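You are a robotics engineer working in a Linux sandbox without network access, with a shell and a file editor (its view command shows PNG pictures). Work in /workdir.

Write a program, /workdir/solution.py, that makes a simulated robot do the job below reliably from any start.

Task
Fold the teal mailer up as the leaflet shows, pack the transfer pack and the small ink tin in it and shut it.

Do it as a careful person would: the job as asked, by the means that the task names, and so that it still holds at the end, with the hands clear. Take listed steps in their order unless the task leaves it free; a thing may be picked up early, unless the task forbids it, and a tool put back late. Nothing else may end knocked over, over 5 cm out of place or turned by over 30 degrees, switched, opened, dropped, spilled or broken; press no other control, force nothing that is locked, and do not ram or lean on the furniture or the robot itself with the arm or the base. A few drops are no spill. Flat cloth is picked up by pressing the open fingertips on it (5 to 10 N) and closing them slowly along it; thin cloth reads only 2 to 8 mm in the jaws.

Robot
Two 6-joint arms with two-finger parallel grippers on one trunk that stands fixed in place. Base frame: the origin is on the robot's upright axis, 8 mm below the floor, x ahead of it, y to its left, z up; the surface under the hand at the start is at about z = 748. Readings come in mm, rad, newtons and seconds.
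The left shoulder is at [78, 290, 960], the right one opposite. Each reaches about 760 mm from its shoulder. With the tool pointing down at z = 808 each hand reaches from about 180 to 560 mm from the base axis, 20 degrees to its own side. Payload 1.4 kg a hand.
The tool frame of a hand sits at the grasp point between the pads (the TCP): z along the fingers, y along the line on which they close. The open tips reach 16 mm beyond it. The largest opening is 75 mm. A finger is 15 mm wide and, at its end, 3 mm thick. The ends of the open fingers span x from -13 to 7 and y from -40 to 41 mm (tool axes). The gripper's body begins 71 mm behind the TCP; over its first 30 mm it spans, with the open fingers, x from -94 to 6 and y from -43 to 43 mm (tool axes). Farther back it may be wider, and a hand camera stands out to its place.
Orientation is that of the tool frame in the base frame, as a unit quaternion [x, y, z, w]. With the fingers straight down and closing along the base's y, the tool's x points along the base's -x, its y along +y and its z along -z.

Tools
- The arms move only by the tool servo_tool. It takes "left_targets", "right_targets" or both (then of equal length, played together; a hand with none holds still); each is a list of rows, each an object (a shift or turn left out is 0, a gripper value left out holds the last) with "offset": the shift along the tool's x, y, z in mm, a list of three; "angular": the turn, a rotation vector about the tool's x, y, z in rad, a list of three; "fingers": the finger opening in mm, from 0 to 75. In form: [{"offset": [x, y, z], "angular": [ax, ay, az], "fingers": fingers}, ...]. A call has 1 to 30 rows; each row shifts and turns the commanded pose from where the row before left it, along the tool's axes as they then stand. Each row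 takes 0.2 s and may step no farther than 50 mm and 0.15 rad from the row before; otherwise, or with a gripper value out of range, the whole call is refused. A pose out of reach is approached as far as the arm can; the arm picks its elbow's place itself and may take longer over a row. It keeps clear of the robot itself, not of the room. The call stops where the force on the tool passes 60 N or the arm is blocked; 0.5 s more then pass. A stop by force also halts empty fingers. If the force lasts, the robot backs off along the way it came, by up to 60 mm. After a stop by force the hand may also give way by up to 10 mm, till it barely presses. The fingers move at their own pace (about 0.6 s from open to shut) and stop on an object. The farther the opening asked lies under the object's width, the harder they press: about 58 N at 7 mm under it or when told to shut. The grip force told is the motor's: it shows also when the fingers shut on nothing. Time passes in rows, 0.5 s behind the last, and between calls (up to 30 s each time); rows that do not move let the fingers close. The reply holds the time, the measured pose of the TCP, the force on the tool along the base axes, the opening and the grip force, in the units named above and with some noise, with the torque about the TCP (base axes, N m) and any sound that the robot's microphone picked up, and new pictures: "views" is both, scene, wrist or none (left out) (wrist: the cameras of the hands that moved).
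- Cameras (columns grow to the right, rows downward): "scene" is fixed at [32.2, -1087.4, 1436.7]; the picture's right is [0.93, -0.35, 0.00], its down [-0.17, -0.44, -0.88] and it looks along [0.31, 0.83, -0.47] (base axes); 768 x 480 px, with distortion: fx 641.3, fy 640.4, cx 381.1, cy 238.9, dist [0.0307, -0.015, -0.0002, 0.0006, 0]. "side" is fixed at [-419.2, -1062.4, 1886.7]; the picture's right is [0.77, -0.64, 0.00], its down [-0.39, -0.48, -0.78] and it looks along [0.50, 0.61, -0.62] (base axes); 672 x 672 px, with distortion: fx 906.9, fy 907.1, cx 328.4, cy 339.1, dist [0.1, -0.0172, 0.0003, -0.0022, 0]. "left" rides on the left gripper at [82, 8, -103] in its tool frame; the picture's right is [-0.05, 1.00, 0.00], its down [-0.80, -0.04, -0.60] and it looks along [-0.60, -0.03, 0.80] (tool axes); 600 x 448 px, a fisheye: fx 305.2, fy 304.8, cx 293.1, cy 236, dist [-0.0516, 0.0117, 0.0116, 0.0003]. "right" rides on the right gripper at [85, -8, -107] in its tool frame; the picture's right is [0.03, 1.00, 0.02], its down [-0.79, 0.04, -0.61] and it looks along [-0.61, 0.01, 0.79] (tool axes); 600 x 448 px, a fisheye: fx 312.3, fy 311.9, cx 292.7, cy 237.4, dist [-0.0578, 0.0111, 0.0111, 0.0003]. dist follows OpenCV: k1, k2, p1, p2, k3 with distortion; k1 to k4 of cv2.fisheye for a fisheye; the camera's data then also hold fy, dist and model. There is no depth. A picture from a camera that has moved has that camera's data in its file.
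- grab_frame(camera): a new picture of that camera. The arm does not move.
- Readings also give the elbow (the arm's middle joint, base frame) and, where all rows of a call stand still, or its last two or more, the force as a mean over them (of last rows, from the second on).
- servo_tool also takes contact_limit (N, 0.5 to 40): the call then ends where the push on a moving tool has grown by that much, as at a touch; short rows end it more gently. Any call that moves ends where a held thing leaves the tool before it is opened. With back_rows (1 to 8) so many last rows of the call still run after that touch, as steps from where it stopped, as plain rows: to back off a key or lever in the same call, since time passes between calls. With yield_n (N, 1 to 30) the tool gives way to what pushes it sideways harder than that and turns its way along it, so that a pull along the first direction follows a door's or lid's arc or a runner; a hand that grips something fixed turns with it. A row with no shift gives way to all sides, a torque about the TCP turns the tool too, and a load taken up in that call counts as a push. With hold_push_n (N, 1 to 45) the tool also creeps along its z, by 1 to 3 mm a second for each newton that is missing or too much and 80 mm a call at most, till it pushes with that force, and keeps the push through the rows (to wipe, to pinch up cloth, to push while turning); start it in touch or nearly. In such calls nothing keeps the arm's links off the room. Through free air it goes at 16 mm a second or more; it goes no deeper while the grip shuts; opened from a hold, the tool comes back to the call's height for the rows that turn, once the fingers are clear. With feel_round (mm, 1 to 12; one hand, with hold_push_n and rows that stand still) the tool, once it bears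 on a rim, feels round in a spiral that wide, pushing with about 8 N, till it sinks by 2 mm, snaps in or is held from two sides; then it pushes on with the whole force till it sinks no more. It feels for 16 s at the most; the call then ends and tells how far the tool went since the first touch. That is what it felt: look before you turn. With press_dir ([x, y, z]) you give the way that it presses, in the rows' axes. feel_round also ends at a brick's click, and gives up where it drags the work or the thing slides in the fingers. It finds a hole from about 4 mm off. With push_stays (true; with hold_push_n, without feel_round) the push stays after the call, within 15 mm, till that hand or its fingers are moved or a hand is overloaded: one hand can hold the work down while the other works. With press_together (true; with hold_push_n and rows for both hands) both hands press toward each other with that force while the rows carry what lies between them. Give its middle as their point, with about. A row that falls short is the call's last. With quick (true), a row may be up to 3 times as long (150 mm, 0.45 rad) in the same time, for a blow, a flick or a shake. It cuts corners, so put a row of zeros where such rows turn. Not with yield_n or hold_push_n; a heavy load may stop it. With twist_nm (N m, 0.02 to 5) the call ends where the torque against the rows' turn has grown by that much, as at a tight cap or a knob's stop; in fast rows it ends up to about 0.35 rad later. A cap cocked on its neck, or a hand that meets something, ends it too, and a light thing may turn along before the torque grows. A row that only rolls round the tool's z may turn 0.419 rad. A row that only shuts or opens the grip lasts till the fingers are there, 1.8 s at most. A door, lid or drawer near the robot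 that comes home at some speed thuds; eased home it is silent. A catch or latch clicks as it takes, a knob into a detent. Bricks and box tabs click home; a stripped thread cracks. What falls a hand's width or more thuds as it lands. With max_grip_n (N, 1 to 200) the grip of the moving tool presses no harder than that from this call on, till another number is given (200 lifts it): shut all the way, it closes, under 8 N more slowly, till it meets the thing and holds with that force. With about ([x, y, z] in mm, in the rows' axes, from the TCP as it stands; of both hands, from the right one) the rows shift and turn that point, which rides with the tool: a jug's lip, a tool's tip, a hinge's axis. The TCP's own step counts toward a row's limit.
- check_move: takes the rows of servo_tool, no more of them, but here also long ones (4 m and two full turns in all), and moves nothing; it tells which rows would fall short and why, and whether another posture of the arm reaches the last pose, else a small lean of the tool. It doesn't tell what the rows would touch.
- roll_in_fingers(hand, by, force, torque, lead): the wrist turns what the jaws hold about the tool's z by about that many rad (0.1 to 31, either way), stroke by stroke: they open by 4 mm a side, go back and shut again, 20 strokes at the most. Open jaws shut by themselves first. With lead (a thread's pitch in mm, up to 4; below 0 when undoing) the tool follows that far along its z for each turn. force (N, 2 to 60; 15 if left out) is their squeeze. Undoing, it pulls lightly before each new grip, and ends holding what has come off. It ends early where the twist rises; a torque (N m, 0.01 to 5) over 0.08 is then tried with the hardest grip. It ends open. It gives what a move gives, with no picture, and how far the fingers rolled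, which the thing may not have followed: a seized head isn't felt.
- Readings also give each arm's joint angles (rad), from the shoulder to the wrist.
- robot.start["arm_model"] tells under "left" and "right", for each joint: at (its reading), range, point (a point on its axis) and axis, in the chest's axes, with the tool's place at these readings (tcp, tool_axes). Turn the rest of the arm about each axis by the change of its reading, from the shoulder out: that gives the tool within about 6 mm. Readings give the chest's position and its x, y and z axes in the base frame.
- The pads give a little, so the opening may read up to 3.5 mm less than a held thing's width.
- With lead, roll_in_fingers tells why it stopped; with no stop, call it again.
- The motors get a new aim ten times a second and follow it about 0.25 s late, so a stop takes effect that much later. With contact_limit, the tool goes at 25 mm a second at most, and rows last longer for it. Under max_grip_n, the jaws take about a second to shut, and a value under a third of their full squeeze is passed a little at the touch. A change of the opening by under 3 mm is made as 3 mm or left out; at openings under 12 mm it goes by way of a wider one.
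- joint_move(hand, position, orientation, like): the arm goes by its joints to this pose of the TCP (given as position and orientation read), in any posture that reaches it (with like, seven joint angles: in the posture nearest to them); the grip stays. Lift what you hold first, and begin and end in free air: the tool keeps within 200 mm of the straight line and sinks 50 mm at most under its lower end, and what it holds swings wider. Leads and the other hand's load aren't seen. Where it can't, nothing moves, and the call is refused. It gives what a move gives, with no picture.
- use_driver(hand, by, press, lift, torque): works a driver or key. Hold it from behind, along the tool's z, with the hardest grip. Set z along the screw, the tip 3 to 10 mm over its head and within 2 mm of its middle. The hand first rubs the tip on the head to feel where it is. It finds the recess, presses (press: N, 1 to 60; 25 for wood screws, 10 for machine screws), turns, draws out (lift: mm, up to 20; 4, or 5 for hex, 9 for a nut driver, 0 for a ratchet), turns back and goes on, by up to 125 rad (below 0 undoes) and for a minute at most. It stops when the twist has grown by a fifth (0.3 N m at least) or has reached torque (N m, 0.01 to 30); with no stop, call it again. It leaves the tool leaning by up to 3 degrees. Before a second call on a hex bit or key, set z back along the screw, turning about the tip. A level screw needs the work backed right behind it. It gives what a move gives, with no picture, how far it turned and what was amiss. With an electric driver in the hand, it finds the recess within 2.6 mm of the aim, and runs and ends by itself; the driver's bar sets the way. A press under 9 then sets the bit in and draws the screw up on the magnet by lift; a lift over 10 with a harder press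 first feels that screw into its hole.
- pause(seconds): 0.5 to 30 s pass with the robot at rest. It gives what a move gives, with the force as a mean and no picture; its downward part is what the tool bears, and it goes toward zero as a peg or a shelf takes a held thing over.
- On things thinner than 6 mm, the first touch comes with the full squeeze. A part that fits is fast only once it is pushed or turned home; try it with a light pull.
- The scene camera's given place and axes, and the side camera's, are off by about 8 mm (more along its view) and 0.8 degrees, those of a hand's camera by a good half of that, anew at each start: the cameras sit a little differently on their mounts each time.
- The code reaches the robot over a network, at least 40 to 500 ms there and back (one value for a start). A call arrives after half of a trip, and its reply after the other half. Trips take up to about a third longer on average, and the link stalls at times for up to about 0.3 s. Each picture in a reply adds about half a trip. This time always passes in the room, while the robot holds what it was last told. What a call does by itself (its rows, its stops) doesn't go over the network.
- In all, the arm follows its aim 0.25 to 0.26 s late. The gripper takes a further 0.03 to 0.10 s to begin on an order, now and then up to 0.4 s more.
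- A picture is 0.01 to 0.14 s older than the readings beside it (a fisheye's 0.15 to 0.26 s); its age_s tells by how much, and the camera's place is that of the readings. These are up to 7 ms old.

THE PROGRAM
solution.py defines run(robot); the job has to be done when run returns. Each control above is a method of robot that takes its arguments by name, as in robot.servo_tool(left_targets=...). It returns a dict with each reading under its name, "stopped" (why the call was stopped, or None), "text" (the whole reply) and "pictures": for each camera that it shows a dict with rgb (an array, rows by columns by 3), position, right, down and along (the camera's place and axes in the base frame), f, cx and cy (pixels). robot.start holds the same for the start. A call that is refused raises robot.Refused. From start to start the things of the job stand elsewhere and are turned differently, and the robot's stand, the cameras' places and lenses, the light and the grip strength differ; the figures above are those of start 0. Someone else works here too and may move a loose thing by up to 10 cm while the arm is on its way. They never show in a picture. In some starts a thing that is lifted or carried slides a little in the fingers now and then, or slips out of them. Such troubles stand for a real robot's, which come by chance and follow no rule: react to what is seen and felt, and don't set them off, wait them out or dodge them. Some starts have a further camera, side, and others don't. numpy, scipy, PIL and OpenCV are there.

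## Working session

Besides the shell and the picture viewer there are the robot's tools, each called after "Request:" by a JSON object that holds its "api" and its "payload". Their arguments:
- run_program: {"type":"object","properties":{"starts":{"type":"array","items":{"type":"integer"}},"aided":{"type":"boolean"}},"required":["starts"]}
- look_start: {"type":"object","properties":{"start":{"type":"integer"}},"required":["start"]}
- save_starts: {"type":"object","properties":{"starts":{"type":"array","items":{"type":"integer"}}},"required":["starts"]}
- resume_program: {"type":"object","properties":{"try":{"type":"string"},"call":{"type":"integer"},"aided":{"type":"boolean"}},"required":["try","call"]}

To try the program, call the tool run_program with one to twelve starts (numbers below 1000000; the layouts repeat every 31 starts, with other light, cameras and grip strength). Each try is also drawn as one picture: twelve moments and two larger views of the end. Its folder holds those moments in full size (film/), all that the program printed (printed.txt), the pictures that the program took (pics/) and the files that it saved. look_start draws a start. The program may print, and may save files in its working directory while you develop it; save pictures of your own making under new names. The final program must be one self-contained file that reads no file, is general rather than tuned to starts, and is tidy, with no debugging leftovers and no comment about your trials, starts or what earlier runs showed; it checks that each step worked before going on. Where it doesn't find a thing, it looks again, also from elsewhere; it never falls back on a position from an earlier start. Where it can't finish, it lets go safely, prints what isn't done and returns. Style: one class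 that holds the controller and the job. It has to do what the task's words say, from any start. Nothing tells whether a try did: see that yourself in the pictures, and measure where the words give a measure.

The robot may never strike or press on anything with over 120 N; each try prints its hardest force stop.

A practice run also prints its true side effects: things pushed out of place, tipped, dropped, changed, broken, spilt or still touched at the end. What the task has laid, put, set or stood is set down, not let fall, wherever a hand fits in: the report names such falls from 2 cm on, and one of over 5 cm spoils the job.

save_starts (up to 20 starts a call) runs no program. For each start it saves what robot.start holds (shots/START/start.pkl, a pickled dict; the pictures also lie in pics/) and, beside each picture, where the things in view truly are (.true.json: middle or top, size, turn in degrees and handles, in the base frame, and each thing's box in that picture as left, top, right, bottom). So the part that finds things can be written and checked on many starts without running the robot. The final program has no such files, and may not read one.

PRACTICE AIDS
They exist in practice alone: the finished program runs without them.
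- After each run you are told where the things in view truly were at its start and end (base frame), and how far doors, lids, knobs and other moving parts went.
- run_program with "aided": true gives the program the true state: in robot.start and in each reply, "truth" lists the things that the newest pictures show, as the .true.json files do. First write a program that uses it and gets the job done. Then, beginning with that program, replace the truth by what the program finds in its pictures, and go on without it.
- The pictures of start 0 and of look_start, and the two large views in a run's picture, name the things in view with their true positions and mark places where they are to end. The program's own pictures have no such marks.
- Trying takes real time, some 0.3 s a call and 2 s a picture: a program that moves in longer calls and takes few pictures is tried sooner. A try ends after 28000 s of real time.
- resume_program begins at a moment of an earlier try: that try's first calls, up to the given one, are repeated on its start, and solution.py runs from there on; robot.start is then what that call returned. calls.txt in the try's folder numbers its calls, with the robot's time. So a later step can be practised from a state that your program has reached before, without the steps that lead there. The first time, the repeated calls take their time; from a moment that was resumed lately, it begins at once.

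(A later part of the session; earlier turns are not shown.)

```bash
cd /workdir && cat src/p1_geometry.py && cat solution.py
```

```text
"""Folds the teal mailer up, packs the transfer pack and the ink tin, and shuts it.

Lengths are in mm, forces in N. The mailer's frame has its origin in the middle
of the floor panel: x along the width, y toward the lid, z up.
"""
import re
from collections import namedtuple

import cv2
import numpy as np
from scipy.optimize import least_squares
from scipy.spatial.transform import Rotation

DEG = np.pi / 180
HANDS = ("left", "right")
UP = np.array([0.0, 0.0, 1.0])


# ------------------------------------------------------------------ poses

def rot(v):
    """Rotation matrix of a rotation vector."""
    v = np.asarray(v, float)
    a = np.sqrt(v @ v)
    if a < 1e-12:
        return np.eye(3)
    x, y, z = v / a
    k = np.array([[0, -z, y], [z, 0, -x], [-y, x, 0]])
    return np.eye(3) + np.sin(a) * k + (1 - np.cos(a)) * k @ k


def rotvec(r):
    v = np.array([r[2, 1] - r[1, 2], r[0, 2] - r[2, 0], r[1, 0] - r[0, 1]]) / 2
    s, c = np.sqrt(v @ v), (r[0, 0] + r[1, 1] + r[2, 2] - 1) / 2
    if s < 1e-3 and c < 0:
        return Rotation.from_matrix(r[:3, :3]).as_rotvec()
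    return v * (np.arctan2(s, c) / s if s > 1e-12 else 1)


def pose(r=None, p=(0, 0, 0)):
    t = np.eye(4)
    if r is not None:
        t[:3, :3] = r
    t[:3, 3] = p
    return t


def shift(x=0, y=0, z=0):
    return pose(None, (x, y, z))


def twist(x):
    return pose(rot(x[:3]), x[3:6])


def flat_pose(x, y, z, yaw):
    return pose(rot([0, 0, yaw * DEG]), (x, y, z))


def yaw_of(t):
    return np.arctan2(t[1, 0], t[0, 0]) / DEG


def inv(t):
    return pose(t[:3, :3].T, -t[:3, :3].T @ t[:3, 3])


def apply(t, p):
    return np.asarray(p, float) @ t[:3, :3].T + t[:3, 3]


def unit(v):
    v = np.asarray(v, float)
    return v / np.maximum(np.linalg.norm(v, axis=-1, keepdims=True), 1e-12)


def wrap(degrees):
    return (degrees + 180) % 360 - 180


def heading(degrees):
    return np.array([np.cos(degrees * DEG), np.sin(degrees * DEG), 0.0])


def apart(a, b):
    """How far two places of the mailer differ, at about its side walls."""
    return np.linalg.norm((a - b)[:2, 3]) + 100 * DEG * abs(wrap(yaw_of(a) - yaw_of(b)))


def blend(a, b, s):
    turn = rot(s * rotvec(a[:3, :3].T @ b[:3, :3]))
    return pose(a[:3, :3] @ turn, a[:3, 3] + s * (b[:3, 3] - a[:3, 3]))


def aim(camera_side, lean=0, lean_to=0):
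    """Tool axes: fingers down, the camera toward one heading, the wrist leant toward another."""
    x = heading(camera_side)
    return rot(lean * DEG * heading(lean_to + 90)) @ np.array([x, np.cross(-UP, x), -UP]).T


# ------------------------------------------------------------------ the arms

JOINTS = [0, 1, 3, 4, 5, 6]
TIP = shift(z=16)                                   # from the TCP to the fingers' ends
STIFFNESS = np.array([80, 80, 80, 17, 17, 14]) * 1e3  # N mm per rad
FRICTION_LAG = np.array([0.003, 0.012, 0.006, 0.004, 0.006, 0.006])
RANGE_MARGIN = np.c_[[0.04, 0.04, 0.5, 0.04, 0.04, 0.04], [-0.04] * 6]    # the elbow is never quite stretched
LINK_MASS = np.array([1.4, 1.0, 0.47, 0.4, 0.6])
# An arm's errors: joint offsets (6), sag per N m (4), its mount (6), its camera's mount (6).
ERROR_MEAN = np.r_[np.zeros(6), np.array([0.08, 0.1, 0.65, 0.8]) * DEG, np.zeros(12)]
ERROR_SPREAD = np.r_[[2 * DEG] * 6, np.array([0.07, 0.1, 0.2, 0.4]) * DEG,
                     np.array([0.4, 0.5, 0.01]) * DEG, [10.0, 8.0, 6.0], [0.3 * DEG] * 3, [2.5, 2.5, 5.0]]


def arm_chain(start, hand):
    m, chest = start["arm_model"][hand], np.array(start["chest position"])
    u, _, vt = np.linalg.svd(np.array(m["tool_axes"]).T)
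    return {"at": np.array(m["at"])[JOINTS], "range": np.array(m["range"])[JOINTS] + RANGE_MARGIN,
            "point": np.array(m["point"])[JOINTS] + chest, "axis": unit(np.array(m["axis"])[JOINTS]),
            "tip": pose(u @ vt, np.array(m["tcp"]) + chest) @ TIP}


def forward(chain, q):
    """Pose of the fingertips, with a point on and the direction of each joint's axis."""
    r, p, points, axes = np.eye(3), np.zeros(3), [], []
    for axis, point, angle in zip(chain["axis"], chain["point"], q - chain["at"]):
        points.append(r @ point + p)
        axes.append(r @ axis)
        turn = rot(axis * angle)
        p, r = p + r @ (point - turn @ point), r @ turn
    return pose(r, p) @ chain["tip"], np.array(points), np.array(axes)


def inverse(chain, goal, q, steps=25):
    """Joint angles near q for a fingertip pose, and by how much they miss it."""
    q = np.array(q, float)
    for _ in range(steps):
        t, points, axes = forward(chain, q)
        e = np.r_[goal[:3, 3] - t[:3, 3], 200 * rotvec(goal[:3, :3] @ t[:3, :3].T)]
        if e @ e < 2e-3:
            break
        j = np.r_[np.cross(axes, t[:3, 3] - points).T, 200 * axes.T]
        d = np.linalg.solve(j.T @ j + 10 * np.eye(6), j.T @ e)
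        q = np.clip(q + d * min(1, 0.5 / max(np.abs(d).max(), 1e-9)), *chain["range"].T)
    return q, np.sqrt(e @ e)


def joint_error(chain, errors, q):
    """How far the links stand from the motors' readings: offsets, and sag under their weight."""
    t, p, a = forward(chain, q)
    centres = np.array([(p[1] + p[2]) / 2, (p[2] + p[3]) / 2, (p[3] + p[4]) / 2, p[5], apply(t, [-44, 0, -116])])
    torque = [9.81e-3 * (LINK_MASS[j - 1:] @ (centres[j - 1:] - p[j])) @ [a[j][1], -a[j][0], 0] for j in range(1, 5)]
    return errors[:6] + np.r_[0, errors[6:10] * torque, 0]


def true_tip(chain, errors, q):
    return twist(errors[10:16]) @ forward(chain, q + joint_error(chain, errors, q))[0]


def finger_hull(side, opening):
    """Corners of one finger in the fingertips' frame."""
    corners = [(7, 0, 0), (-7, 0, 0), (7, 4, 0), (-7, 4, 0), (10, 0, -82), (-60, 0, -82), (-50, 0, -58),
               (10, 22, -62), (10, 22, -82), (-60, 22, -82)]
    return np.array([(x, side * (y + opening / 2), z) for x, y, z in corners], float)


def arm_balls(chain, q):
    """Balls (x, y, z, radius) that cover an arm from the elbow to the root of the fingers."""
    t, p, a = forward(chain, q)
    body = [(x, y, -96, 24) for x in (-10, -44, -78) for y in (-28, 28)]
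    body += [(-44, 0, -130, 33), (-44, 0, -165, 33), (-44, 0, -195, 35), (15, 0, -130, 12), (50, 0, -130, 12)]
    body = np.array(body + [(93, 0, -130, 24)], float)
    links = [(*(p[3] + s * (p[2] - p[3])), 40) for s in np.linspace(0, 1, 7)] + [(*p[4], 42)]
    return np.r_[links, np.c_[apply(t, body[:, :3]), body[:, 3]]]


# ------------------------------------------------------------------ the mailer

HALF_CARD = 1.5
FLOOR_X, FLOOR_Y = 103.2, 61.4
WALL, EAR_X, WING_X, LID = 63.0, 99.8, 92.0, 119.7


def die_line():
    """The blank's panels: name -> (parent, point on the crease, crease direction, outline)."""
    def both(half):
        return half + [(-x, y) for x, y in half[::-1]]

    panels = {
        "floor": (None, (0, 0), (1, 0), both([(103.2, -61.4), (103.2, 61.4)])),
        "front": ("floor", (0, -61.4), (-1, 0), both([(99.8, -124.4), (99.8, -61.4)])),
        "back": ("floor", (0, 61.4), (1, 0), both([(99.8, 61.4), (99.8, 124.5)])),
        "lid": ("back", (0, 124.5), (1, 0), both([(92, 124.5), (92, 244.2)])),
        "tuck": ("lid", (0, 244.2), (1, 0), both([(88.5, 244.2), (88.5, 284), (84, 296), (72, 301)])),
    }
    ear = [(99.8, 64.5), (153, 64.5), (157, 68), (157, 106.5), (131, 120), (99.8, 122.5)]
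    beside = {
        "outer": ("floor", 103.2, [(103.2, -61.4), (166.2, -61.4), (166.2, 61.4), (103.2, 61.4)]),
        "top": ("outer", 166.2, [(166.2, -58), (172.9, -58), (172.9, 58), (166.2, 58)]),
        "inner": ("top", 172.9, [(172.9, -58), (234, -55), (234, 55), (172.9, 58)]),
        "front ear": ("front", 99.8, [(x, -y) for x, y in ear[::-1]]),
        "back ear": ("back", 99.8, ear),
        "wing": ("lid", 92, [(92, 128), (105, 132), (118, 141.5), (132, 157), (146.5, 178), (146.5, 220), (92, 238)]),
    }
    for side, s in (("left", -1), ("right", 1)):
        for name, (parent, crease, outline) in beside.items():
            parent = f"{side} {parent}" if parent in beside else parent
            panels[f"{side} {name}"] = (parent, (s * crease, 0), (0, -s), [(s * x, y) for x, y in outline[::s]])
    return {name: (parent, np.array([*point, 0.0]), np.array([*axis, 0.0]), np.array(outline, float))
            for name, (parent, point, axis, outline) in panels.items()}


PANELS = die_line()
FLAT = dict.fromkeys(PANELS, 0.0)


def panel_poses(floor, angles):
    """For each panel, the pose that takes it from the flat blank to where it stands."""
    poses = {"floor": floor}
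    for name, (parent, point, axis, _) in PANELS.items():
        if parent:
            r = rot(axis * angles[name] * DEG)
            poses[name] = poses[parent] @ pose(r, point - r @ point)
    return poses


def placed(panel, point, angles):
    """Where a point of the flat blank gets to, in the mailer's frame, with some creases bent."""
    return apply(panel_poses(np.eye(4), {**FLAT, **angles})[panel], point)


def edge_samples(step=5.0):
    """Points along all panels' edges, in the flat blank: panel number, point, outward direction."""
    rows = []
    for k, (_, _, _, outline) in enumerate(PANELS.values()):
        for a, b in zip(outline, np.roll(outline, -1, 0)):
            length, t = np.linalg.norm(b - a), unit(b - a)
            if length > 10:
                rows += [(k, *(a + t * s), 0, t[1], -t[0], 0) for s in np.linspace(3, length - 3, int(length / step))]
    rows = np.array(rows)
    notch = (np.abs(rows[:, 1]) < 13) & (rows[:, 2] < -120)
    tab = (np.abs(rows[:, 1]) > 233) & (np.abs(np.abs(rows[:, 2]) - 31.5) < 12)
    rows = rows[~notch & ~tab]
    return rows[:, 0].astype(int), rows[:, 1:4], rows[:, 4:7]


EDGE_PANEL, EDGE_POINT, EDGE_OUT = edge_samples()


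def card_depth(poses, eye, points):
    """Where the rays from the eye through the points first meet card, as a share of the way."""
    depth = np.full(len(points), np.inf)
    for name, t in poses.items():
        outline = PANELS[name][3]
        o, d = apply(inv(t), eye), (points - eye) @ t[:3, :3]
        s = (np.sign(o[2]) * HALF_CARD - o[2]) / np.where(np.abs(d[:, 2]) < 1e-6, 1e-6, d[:, 2])
        hit = o[:2] + s[:, None] * d[:, :2]
        along = np.roll(outline, -1, 0) - outline
        out = np.c_[along[:, 1], -along[:, 0]]
        inside = (hit @ out.T <= (outline * out).sum(1)).all(1) & (s > 0)
        depth = np.where(inside, np.minimum(depth, s), depth)
    return depth
import sys; sys.path.insert(0,'/workdir/dev')
from lab import *
if not hasattr(Lab,'measure'): Lab.measure=cheat_measure
@guarded
def run(robot):
    R,L='right','left'
    s=Lab(robot); s.survey(); s.place_blank(); s.calibrate(); s.anchor(); s.log(s.floor[:3,3],yaw_of(s.floor)); s.save('flat')
    for h in HANDS: s.crease(h,'wing'); s.look()
    s.lift_front(R); s.look(); s.hold(L,(35,25),aim(-70,36,-5)); s.push_front(R,22,95); s.look(R); s.flatten_ear(R); s.look(R); s.push_front(R,35,178); s.look(); s.save('front')
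    for h in HANDS: s.turn_ear(h,-41,43); s.look(h); s.turn_ear(h,18,162); s.look()
    for h in HANDS: s.crease(h,'back ear'); s.look()
    s.save('ears')
    s.raise_back(L); s.look(R); s.lift_side(R); s.look(R); s.roll_side(R); s.look(R); s.press_side(R); s.withdraw(L); s.look(); s.save('one')
    s.hold(R,(58,5),aim(-90,30,-90)); s.look(L); s.lift_side(L); s.look(L); s.roll_side(L); s.look(); s.press_side(L); s.look(); s.log(s.floor[:3,3],yaw_of(s.floor)); s.save('open')
    s.put_in(PACK,-30,0); s.look(); s.put_in(TIN,52,6); s.look(); s.save('packed')
    s.crease_tuck(L); s.tuck_in(L); s.press_lid(L); s.look()
```

```bash
cd /workdir && cat src/p2a_vision.py src/p2b_strokes.py
```

```text
# ------------------------------------------------------------------ pictures

GRID_CORNER, CELL = np.array([0.0, -850.0]), 6.0      # the grid in which the table is charted


def camera_pose(picture):
    u, _, vt = np.linalg.svd(np.array([picture["right"], picture["down"], picture["along"]], float).T)
    return pose(u @ vt, picture["position"])


def project(view, points, camera=None):
    c = apply(inv(view["pose"] if camera is None else camera), points)
    d = view["dist"]
    if view["model"] == "fisheye":
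        r = np.maximum(np.hypot(c[..., 0], c[..., 1]), 1e-9)
        angle = np.arctan2(r, c[..., 2])
        a2 = np.minimum(angle, 1.4) ** 2
        scale = angle * (1 + a2 * (d[0] + a2 * (d[1] + a2 * (d[2] + a2 * d[3])))) / r
        x, y = c[..., 0] * scale, c[..., 1] * scale
    else:
        z = np.maximum(c[..., 2], 1.0)
        a, b = c[..., 0] / z, c[..., 1] / z
        r2 = np.minimum(a * a + b * b, 1.5)
        k = 1 + r2 * (d[0] + r2 * (d[1] + r2 * d[4]))
        x = a * k + 2 * d[2] * a * b + d[3] * (r2 + 2 * a * a)
        y = b * k + d[2] * (r2 + 2 * b * b) + 2 * d[3] * a * b
    return np.clip(np.stack([view["f"] * x + view["cx"], view["fy"] * y + view["cy"]], -1), -1e4, 1e4)


def sample(image, uv):
    """Values of an image at an array of pixel positions; zero outside it."""
    grid = uv.astype(np.float32).reshape(len(uv), -1, 2)
    return cv2.remap(image, grid[..., 0], grid[..., 1], cv2.INTER_LINEAR).reshape(uv.shape[:-1] + image.shape[2:])


def make_view(picture, camera, hulls=(), balls=()):
    """A picture ready for measuring: its colours, its tealness, and where the robot doesn't hide it."""
    view = {k: picture[k] for k in ("f", "fy", "cx", "cy", "dist", "model")}
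    rgb = cv2.GaussianBlur(picture["rgb"].astype(np.float32), (0, 0), 0.7)
    chroma = rgb[..., 1] + rgb[..., 2] - 2 * rgb[..., 0]
    view.update(pose=camera, rgb=rgb, chroma=chroma, teal=chroma / (rgb.sum(-1) + 20))
    clear = np.zeros(rgb.shape[:2], np.uint8)
    clear[3:-3, 3:-3] = 1
    if view["model"] == "fisheye":
        rows, columns = np.indices(clear.shape)
        clear[np.hypot(columns - view["cx"], rows - view["cy"]) > 1.02 * view["f"]] = 0
    for hull in hulls:
        dense = np.concatenate([(s * hull[:, None] + (1 - s) * hull[None]).reshape(-1, 3) for s in (0.25, 0.5)])
        cv2.fillConvexPoly(clear, cv2.convexHull(project(view, dense).astype(np.int32)), 0)
    for *centre, radius in balls:
        ahead = apply(inv(camera), centre)
        if ahead[2] > 0:
            u, v = project(view, centre)
            cv2.circle(clear, (int(u), int(v)), int(view["f"] * np.arcsin(min(1, radius / np.linalg.norm(ahead)))), 0, -1)
    view["clear"] = cv2.erode(clear, np.ones((11, 11), np.uint8)).astype(np.float32)
    return view


def outline_in(view, poses):
    """The edge samples that should show against the room: numbers, points in the blank, pixels, normals."""
    eye = view["pose"][:3, 3]
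    t = np.array(list(poses.values()))[EDGE_PANEL]
    facing = (unit(eye - np.einsum("nij,nj->ni", t[:, :3, :3], EDGE_POINT) - t[:, :3, 3]) * t[:, :3, 2]).sum(1)
    local = EDGE_POINT + np.sign(facing)[:, None] * HALF_CARD * UP
    points = np.einsum("nij,nj->ni", t[:, :3, :3], local) + t[:, :3, 3]
    out = np.einsum("nij,nj->ni", t[:, :3, :3], EDGE_OUT)
    along = np.cross(t[:, :3, 2], out)
    aside = unit(np.cross(along, points - eye))
    aside *= np.sign((aside * out).sum(1))[:, None] * np.linalg.norm(points - eye, axis=1)[:, None] / view["f"]
    shown = (np.abs(facing) > 0.12) & (card_depth(poses, eye, points - 2.5 * aside) < np.inf)
    for beyond in (points + 0.7 * aside, points + 3 * aside + 2 * unit(aside)):
        shown &= card_depth(poses, eye, beyond) == np.inf
    uv = project(view, points)
    tangent = project(view, points + along) - uv
    normal = unit(np.c_[tangent[:, 1], -tangent[:, 0]])
    normal *= np.sign(((project(view, points + aside) - uv) * normal).sum(1))[:, None]
    numbers = np.flatnonzero(shown & (sample(view["clear"], uv) > 0.99))
    return numbers, local[numbers], uv[numbers], normal[numbers]


def find_edges(view, uv, normal, reach):
    """Along each normal, the offset in pixels to where the teal ends; NaN where it doesn't."""
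    s = np.arange(-reach - 3, reach + 3.01, 0.5)
    grid = uv[:, None] + s[None, :, None] * normal[:, None]
    teal, chroma, clear = (sample(view[k], grid) for k in ("teal", "chroma", "clear"))
    drop = chroma[:, 5:-7] - chroma[:, 7:-5]
    ends = (teal[:, :-12] > 0.2) & (teal[:, 12:] < 0.45 * teal[:, :-12]) & (clear[:, 12:] > 0.99)
    score = drop * ends * (1 - 0.5 * np.abs(s[6:-6]) / reach)
    rows, k = np.arange(len(uv)), np.clip(score.argmax(1), 1, drop.shape[1] - 2)
    a, b, c = drop[rows, k - 1], drop[rows, k], drop[rows, k + 1]
    offset = s[k + 6] + 0.25 * np.clip((a - c) / np.minimum(a - 2 * b + c, -1e-3), -2, 2)
    return np.where(score[rows, k] > 3, offset, np.nan)


def fit_mailer(views, floor, angles, spread, loose=None, slack=(0.25, 0.8), reaches=(12, 8, 5, 3, 2)):
    """Pulls the model's outline onto the pictures' edges.

    spread: how far the floor may be off (x, y, z, yaw); loose: the same for creases, by name;
    slack: the same for each camera (degrees, mm).
    """
    loose = loose or {}
    own = 4 + len(loose)
    sigma = np.r_[spread, list(loose.values()), np.tile([slack[0] * DEG] * 3 + [slack[1]] * 3 + [0.3], len(views))]

    def state(z):
        x = z * sigma
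        bent = {**angles, **{name: angles[name] + a for name, a in zip(loose, x[4:own])}}
        rest = x[own:].reshape(-1, 7)
        return floor @ flat_pose(*x[:4]), bent, [v["pose"] @ twist(r) for v, r in zip(views, rest)], rest[:, 6]

    def misses(z, found):
        where, bent, cameras, bleed = state(z)
        poses = np.array(list(panel_poses(where, bent).values()))
        parts = []
        for view, camera, b, (numbers, local, target, normal) in zip(views, cameras, bleed, found):
            t = poses[EDGE_PANEL[numbers]]
            points = np.einsum("nij,nj->ni", t[:, :3, :3], local) + t[:, :3, 3]
            parts.append(((project(view, points, camera) - target) * normal).sum(1) + b)
        return np.concatenate(parts)

    z, eye = np.zeros(len(sigma)), np.eye(len(sigma))
    for reach in reaches:
        where, bent, cameras, _ = state(z)
        poses, found, expected = panel_poses(where, bent), [], []
        for view, camera in zip(views, cameras):
            numbers, local, uv, normal = outline_in({**view, "pose": camera}, poses)
            offset = find_edges(view, uv, normal, reach) if len(uv) else np.zeros(0)
            ok = np.isfinite(offset)
            found.append((numbers[ok], local[ok], uv[ok] + offset[ok, None] * normal[ok], normal[ok]))
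            expected.append(numbers)
        scale = max(0.7, reach / 4)
        for _ in range(3):
            r = misses(z, found)
            j = np.array([(misses(z + 1e-3 * e, found) - r) / 1e-3 for e in eye]).T
            step = np.zeros(len(z))
            for _ in range(4):
                w = 1 / (scale ** 2 + (r + j @ step) ** 2) / 2
                information = j.T @ (j * w[:, None]) + eye
                step = -np.linalg.solve(information, j.T @ (w * r) + z)
            z = z + step
    where, bent, cameras, _ = state(z)
    matched = np.concatenate([f[0] for f in found])[np.abs(misses(z, found)) < 1.6]
    hits, due = (np.bincount(EDGE_PANEL[n], minlength=len(PANELS)) for n in (matched, np.concatenate(expected)))
    covariance = np.linalg.inv(information) * np.outer(sigma, sigma)
    return {"floor": where, "angles": bent, "cameras": cameras, "covariance": covariance,
            "hits": dict(zip(PANELS, hits)), "due": dict(zip(PANELS, due)),
            "count": hits.sum(), "share": hits.sum() / max(due.sum(), 1)}


def table_grid(z, cell):
    """Points of the table's plane in front of the robot, rows along x and columns along y."""
    x, y = np.meshgrid(np.arange(0, 1100, cell), np.arange(0, 1600, cell), indexing="ij")
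    return np.stack([x + GRID_CORNER[0], y + GRID_CORNER[1], np.full(x.shape, z)], -1)


def search_blank(view, z):
    """The flat blank's best rough place in a picture, and how much of it is seen there (0 to 1)."""
    grid, half = table_grid(z, CELL), 54
    uv = project(view, grid)
    teal, bright = sample(view["teal"], uv), sample(view["rgb"], uv).sum(-1)
    evidence = np.where(teal > 0.24, 1.0, np.where(bright > 230, -1.0, -0.2)) * (sample(view["clear"], uv) > 0.99)
    evidence = np.pad(evidence.astype(np.float32), half)
    best = (0.0, None)
    for yaw in range(0, 360, 4):
        shape = np.zeros((2 * half + 1,) * 2, np.float32)
        for _, _, _, outline in PANELS.values():
            corners = outline @ rot([0, 0, yaw * DEG])[:2, :2].T / CELL + half
            cv2.fillConvexPoly(shape, np.round(corners[:, ::-1] * 16).astype(np.int32), 1.0, shift=4)
        _, score, _, (column, row) = cv2.minMaxLoc(cv2.matchTemplate(evidence, shape / shape.sum(), cv2.TM_CCORR))
        if score > best[0]:
            best = (score, flat_pose(*grid[row, column], yaw))
    return best[::-1]


def sight_blank(view, floor, rough):
    """The camera's pose in the flat blank's frame, with a weight matrix; None if the blank doesn't fit."""
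    fit = fit_mailer([view], floor, dict.fromkeys(PANELS, 0.0), [1e-3] * 4, slack=(4, 25),
                     reaches=(30, 22, 14, 8, 5, 3, 2, 2) if rough else (16, 10, 5, 3, 2, 2))
    if fit["count"] < 70 or fit["share"] < 0.65:
        return None
    covariance = fit["covariance"][4:10, 4:10] + np.diag([(0.15 * DEG) ** 2] * 3 + [0.7 ** 2] * 3)
    return inv(floor) @ fit["cameras"][0], np.linalg.cholesky(np.linalg.inv(covariance)).T


# ------------------------------------------------------------------ the table and the things on it

Thing = namedtuple("Thing", "centre yaw length width")
PACK, TIN = "transfer pack", "small ink tin"
THING_HEIGHT = 18.0
THING_SIZES = {PACK: ((84, 124), (43, 69), (0.85, 1.01)), TIN: ((41, 68), (40, 65), (0.68, 0.89))}  # length, width, fill


def on_plane(view, uv, z):
    """Where the rays through a fisheye's pixels meet a level plane."""
    xy = (uv - (view["cx"], view["cy"])) / (view["f"], view["fy"])
    angles = np.linspace(0, 1.4, 100)
    angle = np.interp(np.linalg.norm(xy, axis=1), angles * np.polyval([*view["dist"][::-1], 1], angles ** 2), angles)
    rays = np.c_[unit(xy) * np.sin(angle)[:, None], np.cos(angle)] @ view["pose"][:3, :3].T
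    return view["pose"][:3, 3] + rays * (z - view["pose"][2, 3]) / np.minimum(rays[:, 2:], -0.05)


def off_table_colour(view, z):
    """How each pixel's two hues and its brightness differ from the bare table's; the table stays within 1."""
    def terms(uv):
        u, v = np.moveaxis((uv - (view["cx"], view["cy"])) / view["f"], -1, 0)
        return np.stack([np.full(u.shape, 5.0), u, v, u * u, u * v, v * v], -1)

    red, green, blue = np.moveaxis(np.log(view["rgb"] + 8), -1, 0)
    colour = np.dstack([(red - green) / 0.06, (green - blue) / 0.09, green / 1.8])
    grid = table_grid(z, 10.0).reshape(-1, 3)
    grid = grid[(np.abs(grid[:, 0] - 480) < 220) & (np.abs(grid[:, 1]) < 650) & (unit(view["pose"][:3, 3] - grid)[:, 2] > 0.4)]
    uv = project(view, grid)
    uv = uv[(sample(view["clear"], uv) > 0.99) & (sample(view["teal"], uv) < 0.1)]
    if len(uv) < 30:
        return np.zeros(colour.shape)
    seen, a, shading = sample(colour, uv), terms(uv), np.zeros((6, 3))
    few = seen[::1 + len(seen) // 300]
    usual = few[(np.linalg.norm(few[:, None] - few, axis=2) < 0.5).sum(1).argmax()]
    for _ in range(4):
        near = np.linalg.norm(seen - usual - a @ shading, axis=1) < 0.8
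        shading = np.linalg.solve(a[near].T @ a[near] + 2 * np.eye(6), a[near].T @ (seen[near] - usual))
    off = colour - usual - terms(np.dstack(np.indices(red.shape)[::-1])) @ shading
    off[..., :2] /= 1 - 1.8 * np.clip(off[..., 2:], -0.6, 0)    # shadows have a hue of their own
    return off


def disc(size):
    return cv2.getStructuringElement(cv2.MORPH_ELLIPSE, (size, size))


def things_in(view, z):
    """The pack and the tin, where they show whole in a hand's picture, lying at a height."""
    odd = (np.linalg.norm(off_table_colour(view, z), axis=2) > 1.05) & (view["teal"] < 0.17)
    odd = cv2.morphologyEx(odd.astype(np.uint8), cv2.MORPH_OPEN, disc(3))
    contours = cv2.findContours(cv2.morphologyEx(odd, cv2.MORPH_CLOSE, disc(5)), cv2.RETR_LIST, cv2.CHAIN_APPROX_NONE)[0]
    for contour in contours:
        if cv2.contourArea(on_plane(view, contour[:, 0], z)[:, :2].astype(np.float32)) < 14000:
            cv2.drawContours(odd, [contour], 0, 1, -1)
    count, labels, stats, _ = cv2.connectedComponentsWithStats(cv2.morphologyEx(odd, cv2.MORPH_OPEN, disc(9)))
    found = {}
    for label in np.flatnonzero((stats[:, 4] > 250) & (stats[:, 4] < 45000)):
        uv = cv2.findContours((labels == label).astype(np.uint8), cv2.RETR_EXTERNAL, cv2.CHAIN_APPROX_NONE)[0][0][:, 0]
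        foot, top = (cv2.convexHull(on_plane(view, uv, z + h)[:, :2].astype(np.float32)) for h in (2, THING_HEIGHT))
        area, outline = cv2.intersectConvexConvex(foot, top)
        if area < 900 or sample(view["clear"], uv).mean() < 0.9:
            continue
        centre, sides, yaw = cv2.minAreaRect(outline)
        for name, limits in THING_SIZES.items():
            if all(low < x < high for x, (low, high) in zip((max(sides), min(sides), area / np.prod(sides)), limits)):
                found.setdefault(name, []).append(Thing(np.r_[centre, z], yaw + 90 * (sides[1] > sides[0]), max(sides), min(sides)))
    return found


def draw_blank(floors):
    """The cells of the table's grid that the flat blank covers at any of some places."""
    grid = table_grid(0, CELL)
    cells = np.zeros(grid.shape[:2], np.uint8)
    for floor in floors:
        for _, _, _, outline in PANELS.values():
            corners = (outline @ floor[:2, :2].T + floor[:2, 3] - grid[0, 0, :2]) / CELL
            cv2.fillConvexPoly(cells, np.round(corners[:, ::-1] * 16).astype(np.int32), 1, shift=4)
    return cells > 0


def distance_from(cells):
    """Each cell's distance from a region of the grid; below zero inside it."""
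    outside, inside = (cv2.distanceTransform(c.astype(np.uint8), cv2.DIST_L2, cv2.DIST_MASK_PRECISE) for c in (~cells, cells))
    return np.float32(CELL) * np.where(cells, 0.5 - inside, outside - 0.5)


def look_up(chart, points):
    cells = (np.asarray(points)[..., 1::-1] - GRID_CORNER[::-1]) / CELL
    return sample(chart, cells.reshape(-1, *cells.shape[-2:])).reshape(cells.shape[:-1])


def chart_table(views, floor, things):
    """Two charts of the table: how far each cell is from its edge, and from whatever else stands on it."""
    grid = table_grid(floor[2, 3] - HALF_CARD, CELL)
    votes = np.zeros(grid.shape[:2])
    for view in views:
        uv, steep = project(view, grid), unit(view["pose"][:3, 3] - grid)[..., 2]
        bare = sample(np.linalg.norm(off_table_colour(view, grid[0, 0, 2]), axis=2).astype(np.float32), uv) < 1.05
        votes += np.where(bare, 1.0, -0.7) * (sample(view["clear"], uv) > 0.99) * steep ** 2
    bare = cv2.morphologyEx((votes > 0).astype(np.uint8), cv2.MORPH_CLOSE, disc(5))
    loose = distance_from(draw_blank([floor])) < 14
    for thing in things:
        loose |= np.linalg.norm(grid - thing.centre, axis=2) < thing.length / 2 + 35
    labels = cv2.connectedComponents(cv2.morphologyEx(bare | loose, cv2.MORPH_OPEN, disc(9)))[1]
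    free = labels == np.median(labels[loose])
    top = cv2.fillConvexPoly(np.zeros_like(bare), cv2.convexHull(cv2.findNonZero(bare * (free & ~loose))), 1) > 0
    behind_edge = distance_from(~np.maximum.accumulate(top, axis=0)) > 70
    return distance_from(~top), distance_from(behind_edge & ~free)


# ------------------------------------------------------------------ sliding the flat blank

MIDDLE = shift(y=55)                                  # of the smallest circle round the blank
RIM = EDGE_POINT[np.linalg.norm(EDGE_POINT - MIDDLE[:3, 3], axis=1) > 190][::4]
# The blank's inside corners: where a fingertip sits, the heading of the way out, the spread of pushes that it takes.
NOOKS = np.array([(s * x, y, 0, 90 - s * (90 - out), spread) for s in (1, -1)
                  for x, y, out, spread in ((114, 128, 20, 53), (163, 67, 45, 33), (163, -67, -45, 33), (95, 244, 36, 24))]
                 + [(0, -118, 0, -90, 40)])
FACING = np.array([[(a - b)[:3] @ heading(a[3]) > np.linalg.norm((a - b)[:3]) * np.cos(a[4] * DEG) for b in NOOKS] for a in NOOKS])
CAGES = np.argwhere(FACING & FACING.T)                # two fingertips in such a pair of nooks carry the blank along


def plan_strokes(floor, target, shoulders, ground, room):
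    """Strokes that slide the blank to a place, or as near as can be: for each, the hands' nooks and the places on its way."""
    def carried(points, states):
        turn = np.exp(1j * DEG * states[..., 2:])
        xy = states[..., :1] + 1j * states[..., 1:2] + turn * ((points - MIDDLE[:3, 3]) @ (1, 1j, 0))
        return np.stack([xy.real, xy.imag], -1)

    start = np.r_[(floor @ MIDDLE)[:2, 3], yaw_of(target) + wrap(yaw_of(floor) - yaw_of(target))]
    goal = np.r_[(target @ MIDDLE)[:2, 3], yaw_of(target)]
    least = min(8, *(look_up(room, apply(place, RIM)).min() - 4 for place in (floor, target)))
    beam = best = [(np.inf, start, 0, [])]
    for _ in range(5):
        options = []
        for _, state, effort, strokes in beam:
            ends = [np.r_[state[:2] + share * (goal - state)[:2] + (aside, 0), state[2] + turn * np.clip((goal - state)[2], -66, 66)]
                    for share in (0, 0.5, 1) for aside in (-70, -35, 0, 35) for turn in np.linspace(0, 1, 6)]
            ways = np.linspace(state, ends, 7, axis=1)
            tips = carried(NOOKS[:, :3], ways)
            margin = (tips[:, :, CAGES[:, 0], 1] - tips[:, :, CAGES[:, 1], 1]).min(1) - 90
            margin = np.where((NOOKS[CAGES, 0] == 0).any(1), np.minimum(margin, 2), margin)    # the shallow notch comes last
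            for shoulder, nooks in zip(shoulders, CAGES.T):
                reach = np.linalg.norm(tips - shoulder[:2], axis=3)
                farthest = np.where(np.gradient(reach, axis=1) > 1, 485, 580)    # a leaning fingertip jams when pushed outward
                spare = np.min([farthest - reach, reach - 185, tips[..., 0] - 195, look_up(ground, tips) - 22, look_up(room, tips) - 45], 0)
                margin = np.minimum(margin, spare.min(1)[:, nooks])
            fits = (look_up(room, carried(RIM, ways)).min((1, 2)) > least) & (look_up(ground, ways).min(1) > 50)
            for way, spare in zip(ways[fits], margin[fits]):
                if spare.max() > 0:
                    left, more = np.linalg.norm((way[-1] - goal) * (1, 1, 4)), effort + 0.2 * max(0, 30 - spare.max())
                    options.append((left, way[-1], more, strokes + [(CAGES[spare.argmax()], way)]))
        options = {tuple(o[1] // (15, 15, 4)): o for o in sorted(options, key=lambda o: -o[0] - o[2])}
        beam = sorted(options.values(), key=lambda o: o[0] + o[2])[:25]
        if beam and beam[0][0] < best[0][0] - 8:
            best = beam
        if best[0][0] < 8:
            break
    return [(NOOKS[cage], [flat_pose(x, y, floor[2, 3], yaw) @ inv(MIDDLE) for x, y, yaw in way]) for cage, way in best[0][3]]
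```

```bash
cd /workdir && cat src/p3_motion.py src/p4_seeing.py
```

```text
# ------------------------------------------------------------------ the job

Stance = namedtuple("Stance", "pose opening push")    # the fingertips' pose, the gap between them, their force
SIDE = {"left": -1, "right": 1}
OTHER = {"left": "right", "right": "left"}
MOST_STRAIN = 0.155                                   # rad that a joint's aim may lie beyond its place
TABLE_Z, TABLE_Z_SPREAD = 742.0, 8.0
WORK_X = 390.0                                        # how far ahead of the robot the mailer is handiest
THING_GRIP = 14.0
LOOKOUTS = ((45, 0), (5, 0), (-45, 0), (20, -85), (58, 0), (-10, 85), (-70, 0))    # turn, roll
FRONT = flat_pose(0, 0, 0, -90)                       # the base frame, turned like the mailer at work


def pushing(stance, factor):
    return stance._replace(push=factor * stance.push)


def raised(stance, height):
    return Stance(shift(z=height) @ stance.pose, stance.opening, np.zeros(3))


def moved(stance, by):
    return stance._replace(pose=shift(*by) @ stance.pose)


def unpack(hand, stance):
    """A stance as numbers to go straight between: place, lean, the camera's heading, opening, push."""
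    across = np.cross(-UP, stance.pose[:3, 2])
    lean = unit(across) * np.arctan2(np.linalg.norm(across), -stance.pose[2, 2])
    home = -140 * SIDE[hand]
    side = home + wrap(yaw_of(rot(-lean) @ stance.pose[:3, :3]) - home)
    return np.r_[stance.pose[:3, 3], lean, side, stance.opening, stance.push]


class MailerJob:
    """Drives both arms and does the job. A step that goes wrong raises RuntimeError."""

    def __init__(self, robot):
        self.robot = robot
        self.reply = robot.start
        self.chain = {hand: arm_chain(robot.start, hand) for hand in HANDS}
        self.errors = {hand: ERROR_MEAN.copy() for hand in HANDS}
        self.mount = {hand: inv(self.read_pose(hand)) @ camera_pose(robot.start["pictures"][hand]) for hand in HANDS}
        self.command, self.aimed, self.lag, self.goal = {}, {}, {}, {}
        for hand in HANDS:
            self.take_over(hand)
        self.failures = (RuntimeError, robot.Refused)
        self.views, self.sightings, self.placements, self.things = [], [], [], {}
        self.floor = self.ground = self.room = None
        self.clicks = 0
        self.angles = dict.fromkeys(PANELS, 0.0)

    # ---------------------------------------------------------- moving

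    def read_pose(self, hand):
        turn = Rotation.from_quat(self.reply[f"{hand}_orientation"]).as_matrix()
        return pose(turn, self.reply[f"{hand}_position"]) @ TIP

    def joints(self, hand):
        free = {**self.chain[hand], "range": self.chain[hand]["range"] + (-1, 1)}
        return inverse(free, self.read_pose(hand), np.array(self.reply[f"{hand}_joint angles"])[JOINTS])[0]

    def tip(self, hand):
        return true_tip(self.chain[hand], self.errors[hand], self.joints(hand))

    def width(self, hand):
        return self.reply[f"{hand}_gripper_width"]

    def take_over(self, hand):
        """Goes on from where the arm has got to."""
        self.command[hand], self.aimed[hand], self.lag[hand] = self.read_pose(hand), self.joints(hand), np.zeros(6)
        self.goal[hand] = Stance(self.tip(hand), self.width(hand), np.zeros(3))

    def stance(self, hand, point, tool, opening=0, finger=0, push=(0, 0, 0), frame=None):
        """A stance given for the right hand in the mailer's frame; the left hand gets its mirror image.

        With finger (1 or -1, along the tool's y) the point is that finger's tip, else the middle.
        """
        mirror = (self.floor if frame is None else frame) @ np.diag([SIDE[hand], 1, 1, 1])
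        local = pose(tool, point) @ shift(y=-finger * opening / 2)
        return Stance(mirror @ local @ np.diag([1, SIDE[hand], 1, 1]), opening, mirror[:3, :3] @ push)

    def solve(self, hand, target, q):
        """The motor angles near q that truly put the fingertips at a pose, and by how much they miss it."""
        chain, errors = self.chain[hand], self.errors[hand]
        error = joint_error(chain, errors, q)
        links, miss = inverse({**chain, "range": chain["range"] + error[:, None]}, inv(twist(errors[10:16])) @ target, q + error)
        return links - joint_error(chain, errors, links - joint_error(chain, errors, links)), miss

    def homeward(self, hand, point):
        """The heading from a point to a hand's shoulder, and how far that is."""
        x, y, _ = self.chain[hand]["point"][0] - point
        return np.arctan2(y, x) / DEG, np.hypot(x, y)

    def easy_posture(self, hand, stance):
        """Joint angles well within their ranges, with the arm turned toward a stance."""
        chain, home = self.chain[hand], self.homeward(hand, stance.pose[:3, 3])[0]
        easy = pose(aim(home, 15, home), chain["point"][0] * (1, 1, 0) - 380 * heading(home) + 880 * UP)
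        return inverse(chain, easy, chain["at"], 60)[0]

    def plan(self, hand, stances, slack):
        """The servo rows for a run of stances, allowing for the joints' friction and softness."""
        chain, q, lag, command = self.chain[hand], self.aimed[hand], self.lag[hand], self.command[hand]
        (_, opening, push), rows = self.goal[hand], []
        for stance, following in zip(stances, stances[1:] + stances[-1:]):
            before, (q, miss) = q, self.solve(hand, stance.pose, q)
            if miss > slack:
                raise RuntimeError(f"the {hand} hand can't reach {stance.pose[:3, 3].round()}")
            tip, points, axes = forward(chain, q)
            give = np.cross(axes, tip[:3, 3] - points) / STIFFNESS[:, None]
            lag = np.clip(lag + 2 * (q - before) + 0.5 * give @ (stance.push - push), -FRICTION_LAG, FRICTION_LAG)
            strain = give @ stance.push
            strain *= MOST_STRAIN / max(np.abs(strain).max(), MOST_STRAIN)
            last, command, push = command, forward(chain, q + lag + strain)[0], stance.push
            step = TIP @ inv(last) @ command @ inv(TIP)
            rows.append({"offset": step[:3, 3].tolist(), "angular": rotvec(step).tolist()})
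            change = abs(stance.opening - opening)
            if change >= 4 or (change > 0.5 and following.opening == stance.opening):
                opening = rows[-1]["fingers"] = float(np.clip(stance.opening, 0, 75))
        return rows, (q, lag, command, stances[-1])

    def move(self, paths, step=35, sliding=0, slack=5, **options):
        """Takes one or both hands through their stances, together and on straight lines.

        sliding: how often to go on when the robot stops because card has slid between the fingers;
        slack: by how much the arm may fall short of a pose.
        """
        dense = {hand: [self.goal[hand]] for hand in paths}
        for k in range(max(map(len, paths.values()))):
            legs = {hand: (dense[hand][-1], path[min(k, len(path) - 1)]) for hand, path in paths.items()}
            ends = {hand: [unpack(hand, stance) for stance in leg] for hand, leg in legs.items()}
            count = 1 + int(max(max(np.linalg.norm(d[:3]) / step, (np.linalg.norm(d[3:6]) + abs(d[6]) * DEG) / 0.125,
                                    abs(d[7]) / min(step, 20), np.linalg.norm(d[8:]) / 3)
                                for d in (b - a for a, b in ends.values())))
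            for hand, (a, b) in ends.items():
                dense[hand] += [Stance(pose(rot(x[3:6]) @ aim(x[6]), x[:3]), x[7], x[8:])
                                for x in np.linspace(a, b, count + 1)[1:-1]] + [legs[hand][1]]
        plans = {hand: self.plan(hand, stances[1:], slack) for hand, stances in dense.items()}
        for hand, (rows, state) in plans.items():
            self.aimed[hand], self.lag[hand], self.command[hand], self.goal[hand] = state
        for k in range(0, len(rows), 30):
            targets = {f"{hand}_targets": plan[0][k:k + 30] for hand, plan in plans.items()}
            self.reply = self.robot.servo_tool(**targets, **options)
            self.clicks += str(self.reply.get("heard")).count("click")
            trouble = self.reply["stopped"] or [f"{key}: {why}" for key, why in self.reply.items() if "out of reach" in key]
            if trouble:
                rest = {hand: [self.goal[hand]] for hand in HANDS}
                for hand in HANDS if self.reply["stopped"] else paths:
                    self.take_over(hand)
                slid = re.search(r"row (\d+).*left the tool", str(trouble))
                if not (slid and sliding):
                    raise RuntimeError(f"a move was cut short ({trouble})")
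                rest.update({hand: stances[k + int(slid[1]):] for hand, stances in dense.items()})
                return self.move(rest, step, sliding - 1, slack)

    def go(self, hand, *stances, **options):
        self.move({hand: stances}, **options)

    def jump(self, hand, stance):
        """Goes to a stance in free air by the joints, which also makes the commanded pose known exactly."""
        q = self.solve(hand, stance.pose, self.easy_posture(hand, stance))[0]
        command = forward(self.chain[hand], q)[0]
        self.reply = self.robot.joint_move(hand=hand, position=(command @ inv(TIP))[:3, 3].tolist(),
                                           orientation=Rotation.from_matrix(command[:3, :3]).as_quat().tolist())
        self.aimed[hand], self.lag[hand], self.command[hand] = q, np.zeros(6), command
        self.goal[hand] = stance._replace(opening=self.goal[hand].opening)

    def lookout(self, hand, turn=25, roll=0):
        """High over the table, by so many degrees toward the other hand, looking away from the shoulder or aside."""
        point = np.array([300, 60, 1000]) + 260 * heading(90 + turn)
        return self.stance(hand, point, aim(turn + roll - 90, 12, turn - 90), frame=FRONT)

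    def travel(self, hand, stance):
        """Goes to a stance in free air by a way that stays high till the hand is nearly over it."""
        home, reach = self.homeward(hand, stance.pose[:3, 3])
        over = max(0, reach - 440) * heading(home) + np.clip((self.goal[hand].pose - stance.pose)[2, 3], 0, 120) * UP
        self.go(hand, *[moved(stance, over)][:int(over[2] > 20)], stance, step=45, slack=120)

    def recover(self, trouble):
        """After a step has gone wrong: eases off, lets go, and lifts both hands clear."""
        print(f"Trying again: {trouble}.")
        for hand in HANDS:
            self.take_over(hand)
        for hand in HANDS:
            self.go(hand, self.goal[hand]._replace(opening=min(75, self.width(hand) + 12)), slack=80, sliding=3, max_grip_n=200)
            self.go(hand, raised(self.goal[hand], 60), slack=80, sliding=3)
            self.jump(hand, self.lookout(hand, 10))

    # ---------------------------------------------------------- seeing

    def camera(self, hand, q, errors):
        return true_tip(self.chain[hand], errors, q) @ self.mount[hand] @ twist(errors[16:])

    def view(self, name):
        """A new picture of a hand's camera, with the arms masked out."""
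        picture = self.robot.grab_frame(camera=name)["pictures"][name]
        hulls, balls = [], []
        for hand in HANDS:
            q, errors = self.joints(hand), self.errors[hand]
            hulls += [apply(self.tip(hand), finger_hull(side, self.width(hand))) for side in (-1, 1)]
            arm = arm_balls(self.chain[hand], q + joint_error(self.chain[hand], errors, q))
            arm[:, :3] = apply(twist(errors[10:16]), arm[:, :3])
            balls += list(arm[:-3] if hand == name else arm)
        view = make_view(picture, self.camera(name, self.joints(name), self.errors[name]), hulls, balls)
        return {**view, "hand": name, "joints": self.joints(name)}

    def settle(self):
        self.reply = self.robot.pause(seconds=0.5)

    def sight(self, hand, anew=False):
        """Measures a hand's camera against the flat blank, and learns the arm's errors from it."""
        view = self.view(hand)
        self.views.append(view)
        known = sum(s[0] == hand for s in self.sightings)
        seen = sight_blank(view, self.floor, known < 4 or anew) if known else None
        if seen is None:
            guess, score = search_blank(view, self.floor[2, 3] if self.placements else TABLE_Z)
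            seen = sight_blank(view, guess, True) if score > 0.35 else None
        if seen is None:
            return False
        found = view["pose"] @ inv(seen[0])
        if not self.placements or anew or (known and apart(found, self.floor) > (12 if known >= 4 else 40)):
            self.placements.append([*found[:2, 3], yaw_of(found)])
        self.sightings.append((hand, len(self.placements) - 1, self.joints(hand), *seen))
        self.adjust()
        return True

    def adjust(self):
        """Fits both arms' errors, the table's height and the blank's places to all sightings."""
        count = len(self.placements)
        mean = np.r_[ERROR_MEAN, ERROR_MEAN, TABLE_Z, np.ravel(self.placements)]
        spread = np.r_[ERROR_SPREAD, ERROR_SPREAD, TABLE_Z_SPREAD, [300, 300, 90] * count]
        x = np.r_[self.errors["left"], self.errors["right"], mean[44:]]

        def miss(own, hand, q, camera, weight):
            e = inv(flat_pose(own[23], own[24], own[22], own[25]) @ camera) @ self.camera(hand, q, own[:22])
            return weight @ np.r_[rotvec(e), e[:3, 3]]

        for _ in range(2):
            r, j = np.zeros((len(self.sightings), 6)), np.zeros((len(self.sightings), 6, len(x)))
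            for n, (hand, place, *seen) in enumerate(self.sightings):
                own = np.r_[22 * HANDS.index(hand) + np.arange(22), 44, 45 + 3 * place + np.arange(3)]
                r[n] = miss(x[own], hand, *seen)
                j[n][:, own] = np.array([miss(x[own] + d, hand, *seen) - r[n] for d in np.diag(spread[own] * 1e-4)]).T / 1e-4
            trust = np.ones(len(r))
            for _ in range(4):
                information = np.einsum("n,nia,nib->ab", trust, j, j) + np.eye(len(x))
                step = -np.linalg.solve(information, np.einsum("n,nia,ni->a", trust, j, r) + (x - mean) / spread)
                trust = 1 / (1 + ((r + j @ step) ** 2).sum(1) / 30)
            x = x + step * spread
        self.errors = {"left": x[:22], "right": x[22:44]}
        for hand in HANDS:
            self.goal[hand] = self.goal[hand]._replace(pose=true_tip(self.chain[hand], self.errors[hand], self.aimed[hand]))
        self.placements = x[45:].reshape(-1, 3).tolist()
        self.floor = flat_pose(x[-3], x[-2], x[44], x[-1])

    def look_out(self, turn, roll=0):
        self.move({hand: [self.lookout(hand, turn, roll)] for hand in HANDS})
        self.settle()

    def survey(self):
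        """Looks over the table: finds the blank, the pack and the tin, the table's edge and what else stands there."""
        for hand in HANDS:
            self.jump(hand, self.lookout(hand, 45))
        for count, lookout in enumerate(LOOKOUTS):
            if count < 4 or min(sum(s[0] == hand for s in self.sightings) for hand in HANDS) < 2:
                self.look_out(*lookout)
                for hand in HANDS:
                    self.sight(hand)
        if not self.sightings:
            raise RuntimeError("the flat mailer wasn't found")
        views = [{**view, "pose": self.camera(view["hand"], view["joints"], self.errors[view["hand"]])} for view in self.views]
        self.spot(views)
        self.ground, self.room = chart_table(views, self.floor, self.things.values())

    def find_blank(self):
        """Measures the blank again after it may have moved."""
        for turn in (40, 10, 58):
            self.look_out(turn)
            first = self.sight("left", True)
            if self.sight("right", not first) or first:
                return self.spot(self.views[-2:])
        raise RuntimeError("the flat mailer was lost from sight")

    def search(self, name):
        for lookout in LOOKOUTS:
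            self.look_out(*lookout)
            self.spot([self.view(hand) for hand in HANDS])
            if name in self.things:
                return
        raise RuntimeError(f"the {name} wasn't found")

    def overview(self, hand):
        return self.stance(hand, (150, -20, 175), aim(-65, 12, -60))

    def look(self, *hands, **loose):
        """Measures the mailer from above with one hand's camera, or with both after letting go of it."""
        if not hands:
            self.let_go()
        self.move({hand: [self.overview(hand)] for hand in hands or HANDS}, 45, slack=40)
        self.settle()
        self.measure([self.view(hand) for hand in hands or HANDS])

    def calibrate(self):
        """Shows each hand's camera the flat blank from postures like those of the work."""
        postures = [((150, -40, 120), (-90, 40, 0)), ((130, 90, 140), (-70, 55, -30)), ((70, 40, 200), (-60, 30, -70)),
                    ((60, 20, 150), (-10, 45, -90)), ((70, -10, 110), (25, 10, -60)), ((40, 0, 130), (-10, 25, 0)),
                    ((-10, -40, 130), (-130, 20, 0)), ((80, -70, 110), (-90, 0, 0))]
        for hand in HANDS:
            for point, tool in postures:
                self.go(hand, self.stance(hand, point, aim(*tool)))
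                self.settle()
                self.sight(hand)
            self.go(hand, self.lookout(hand, 0))
```

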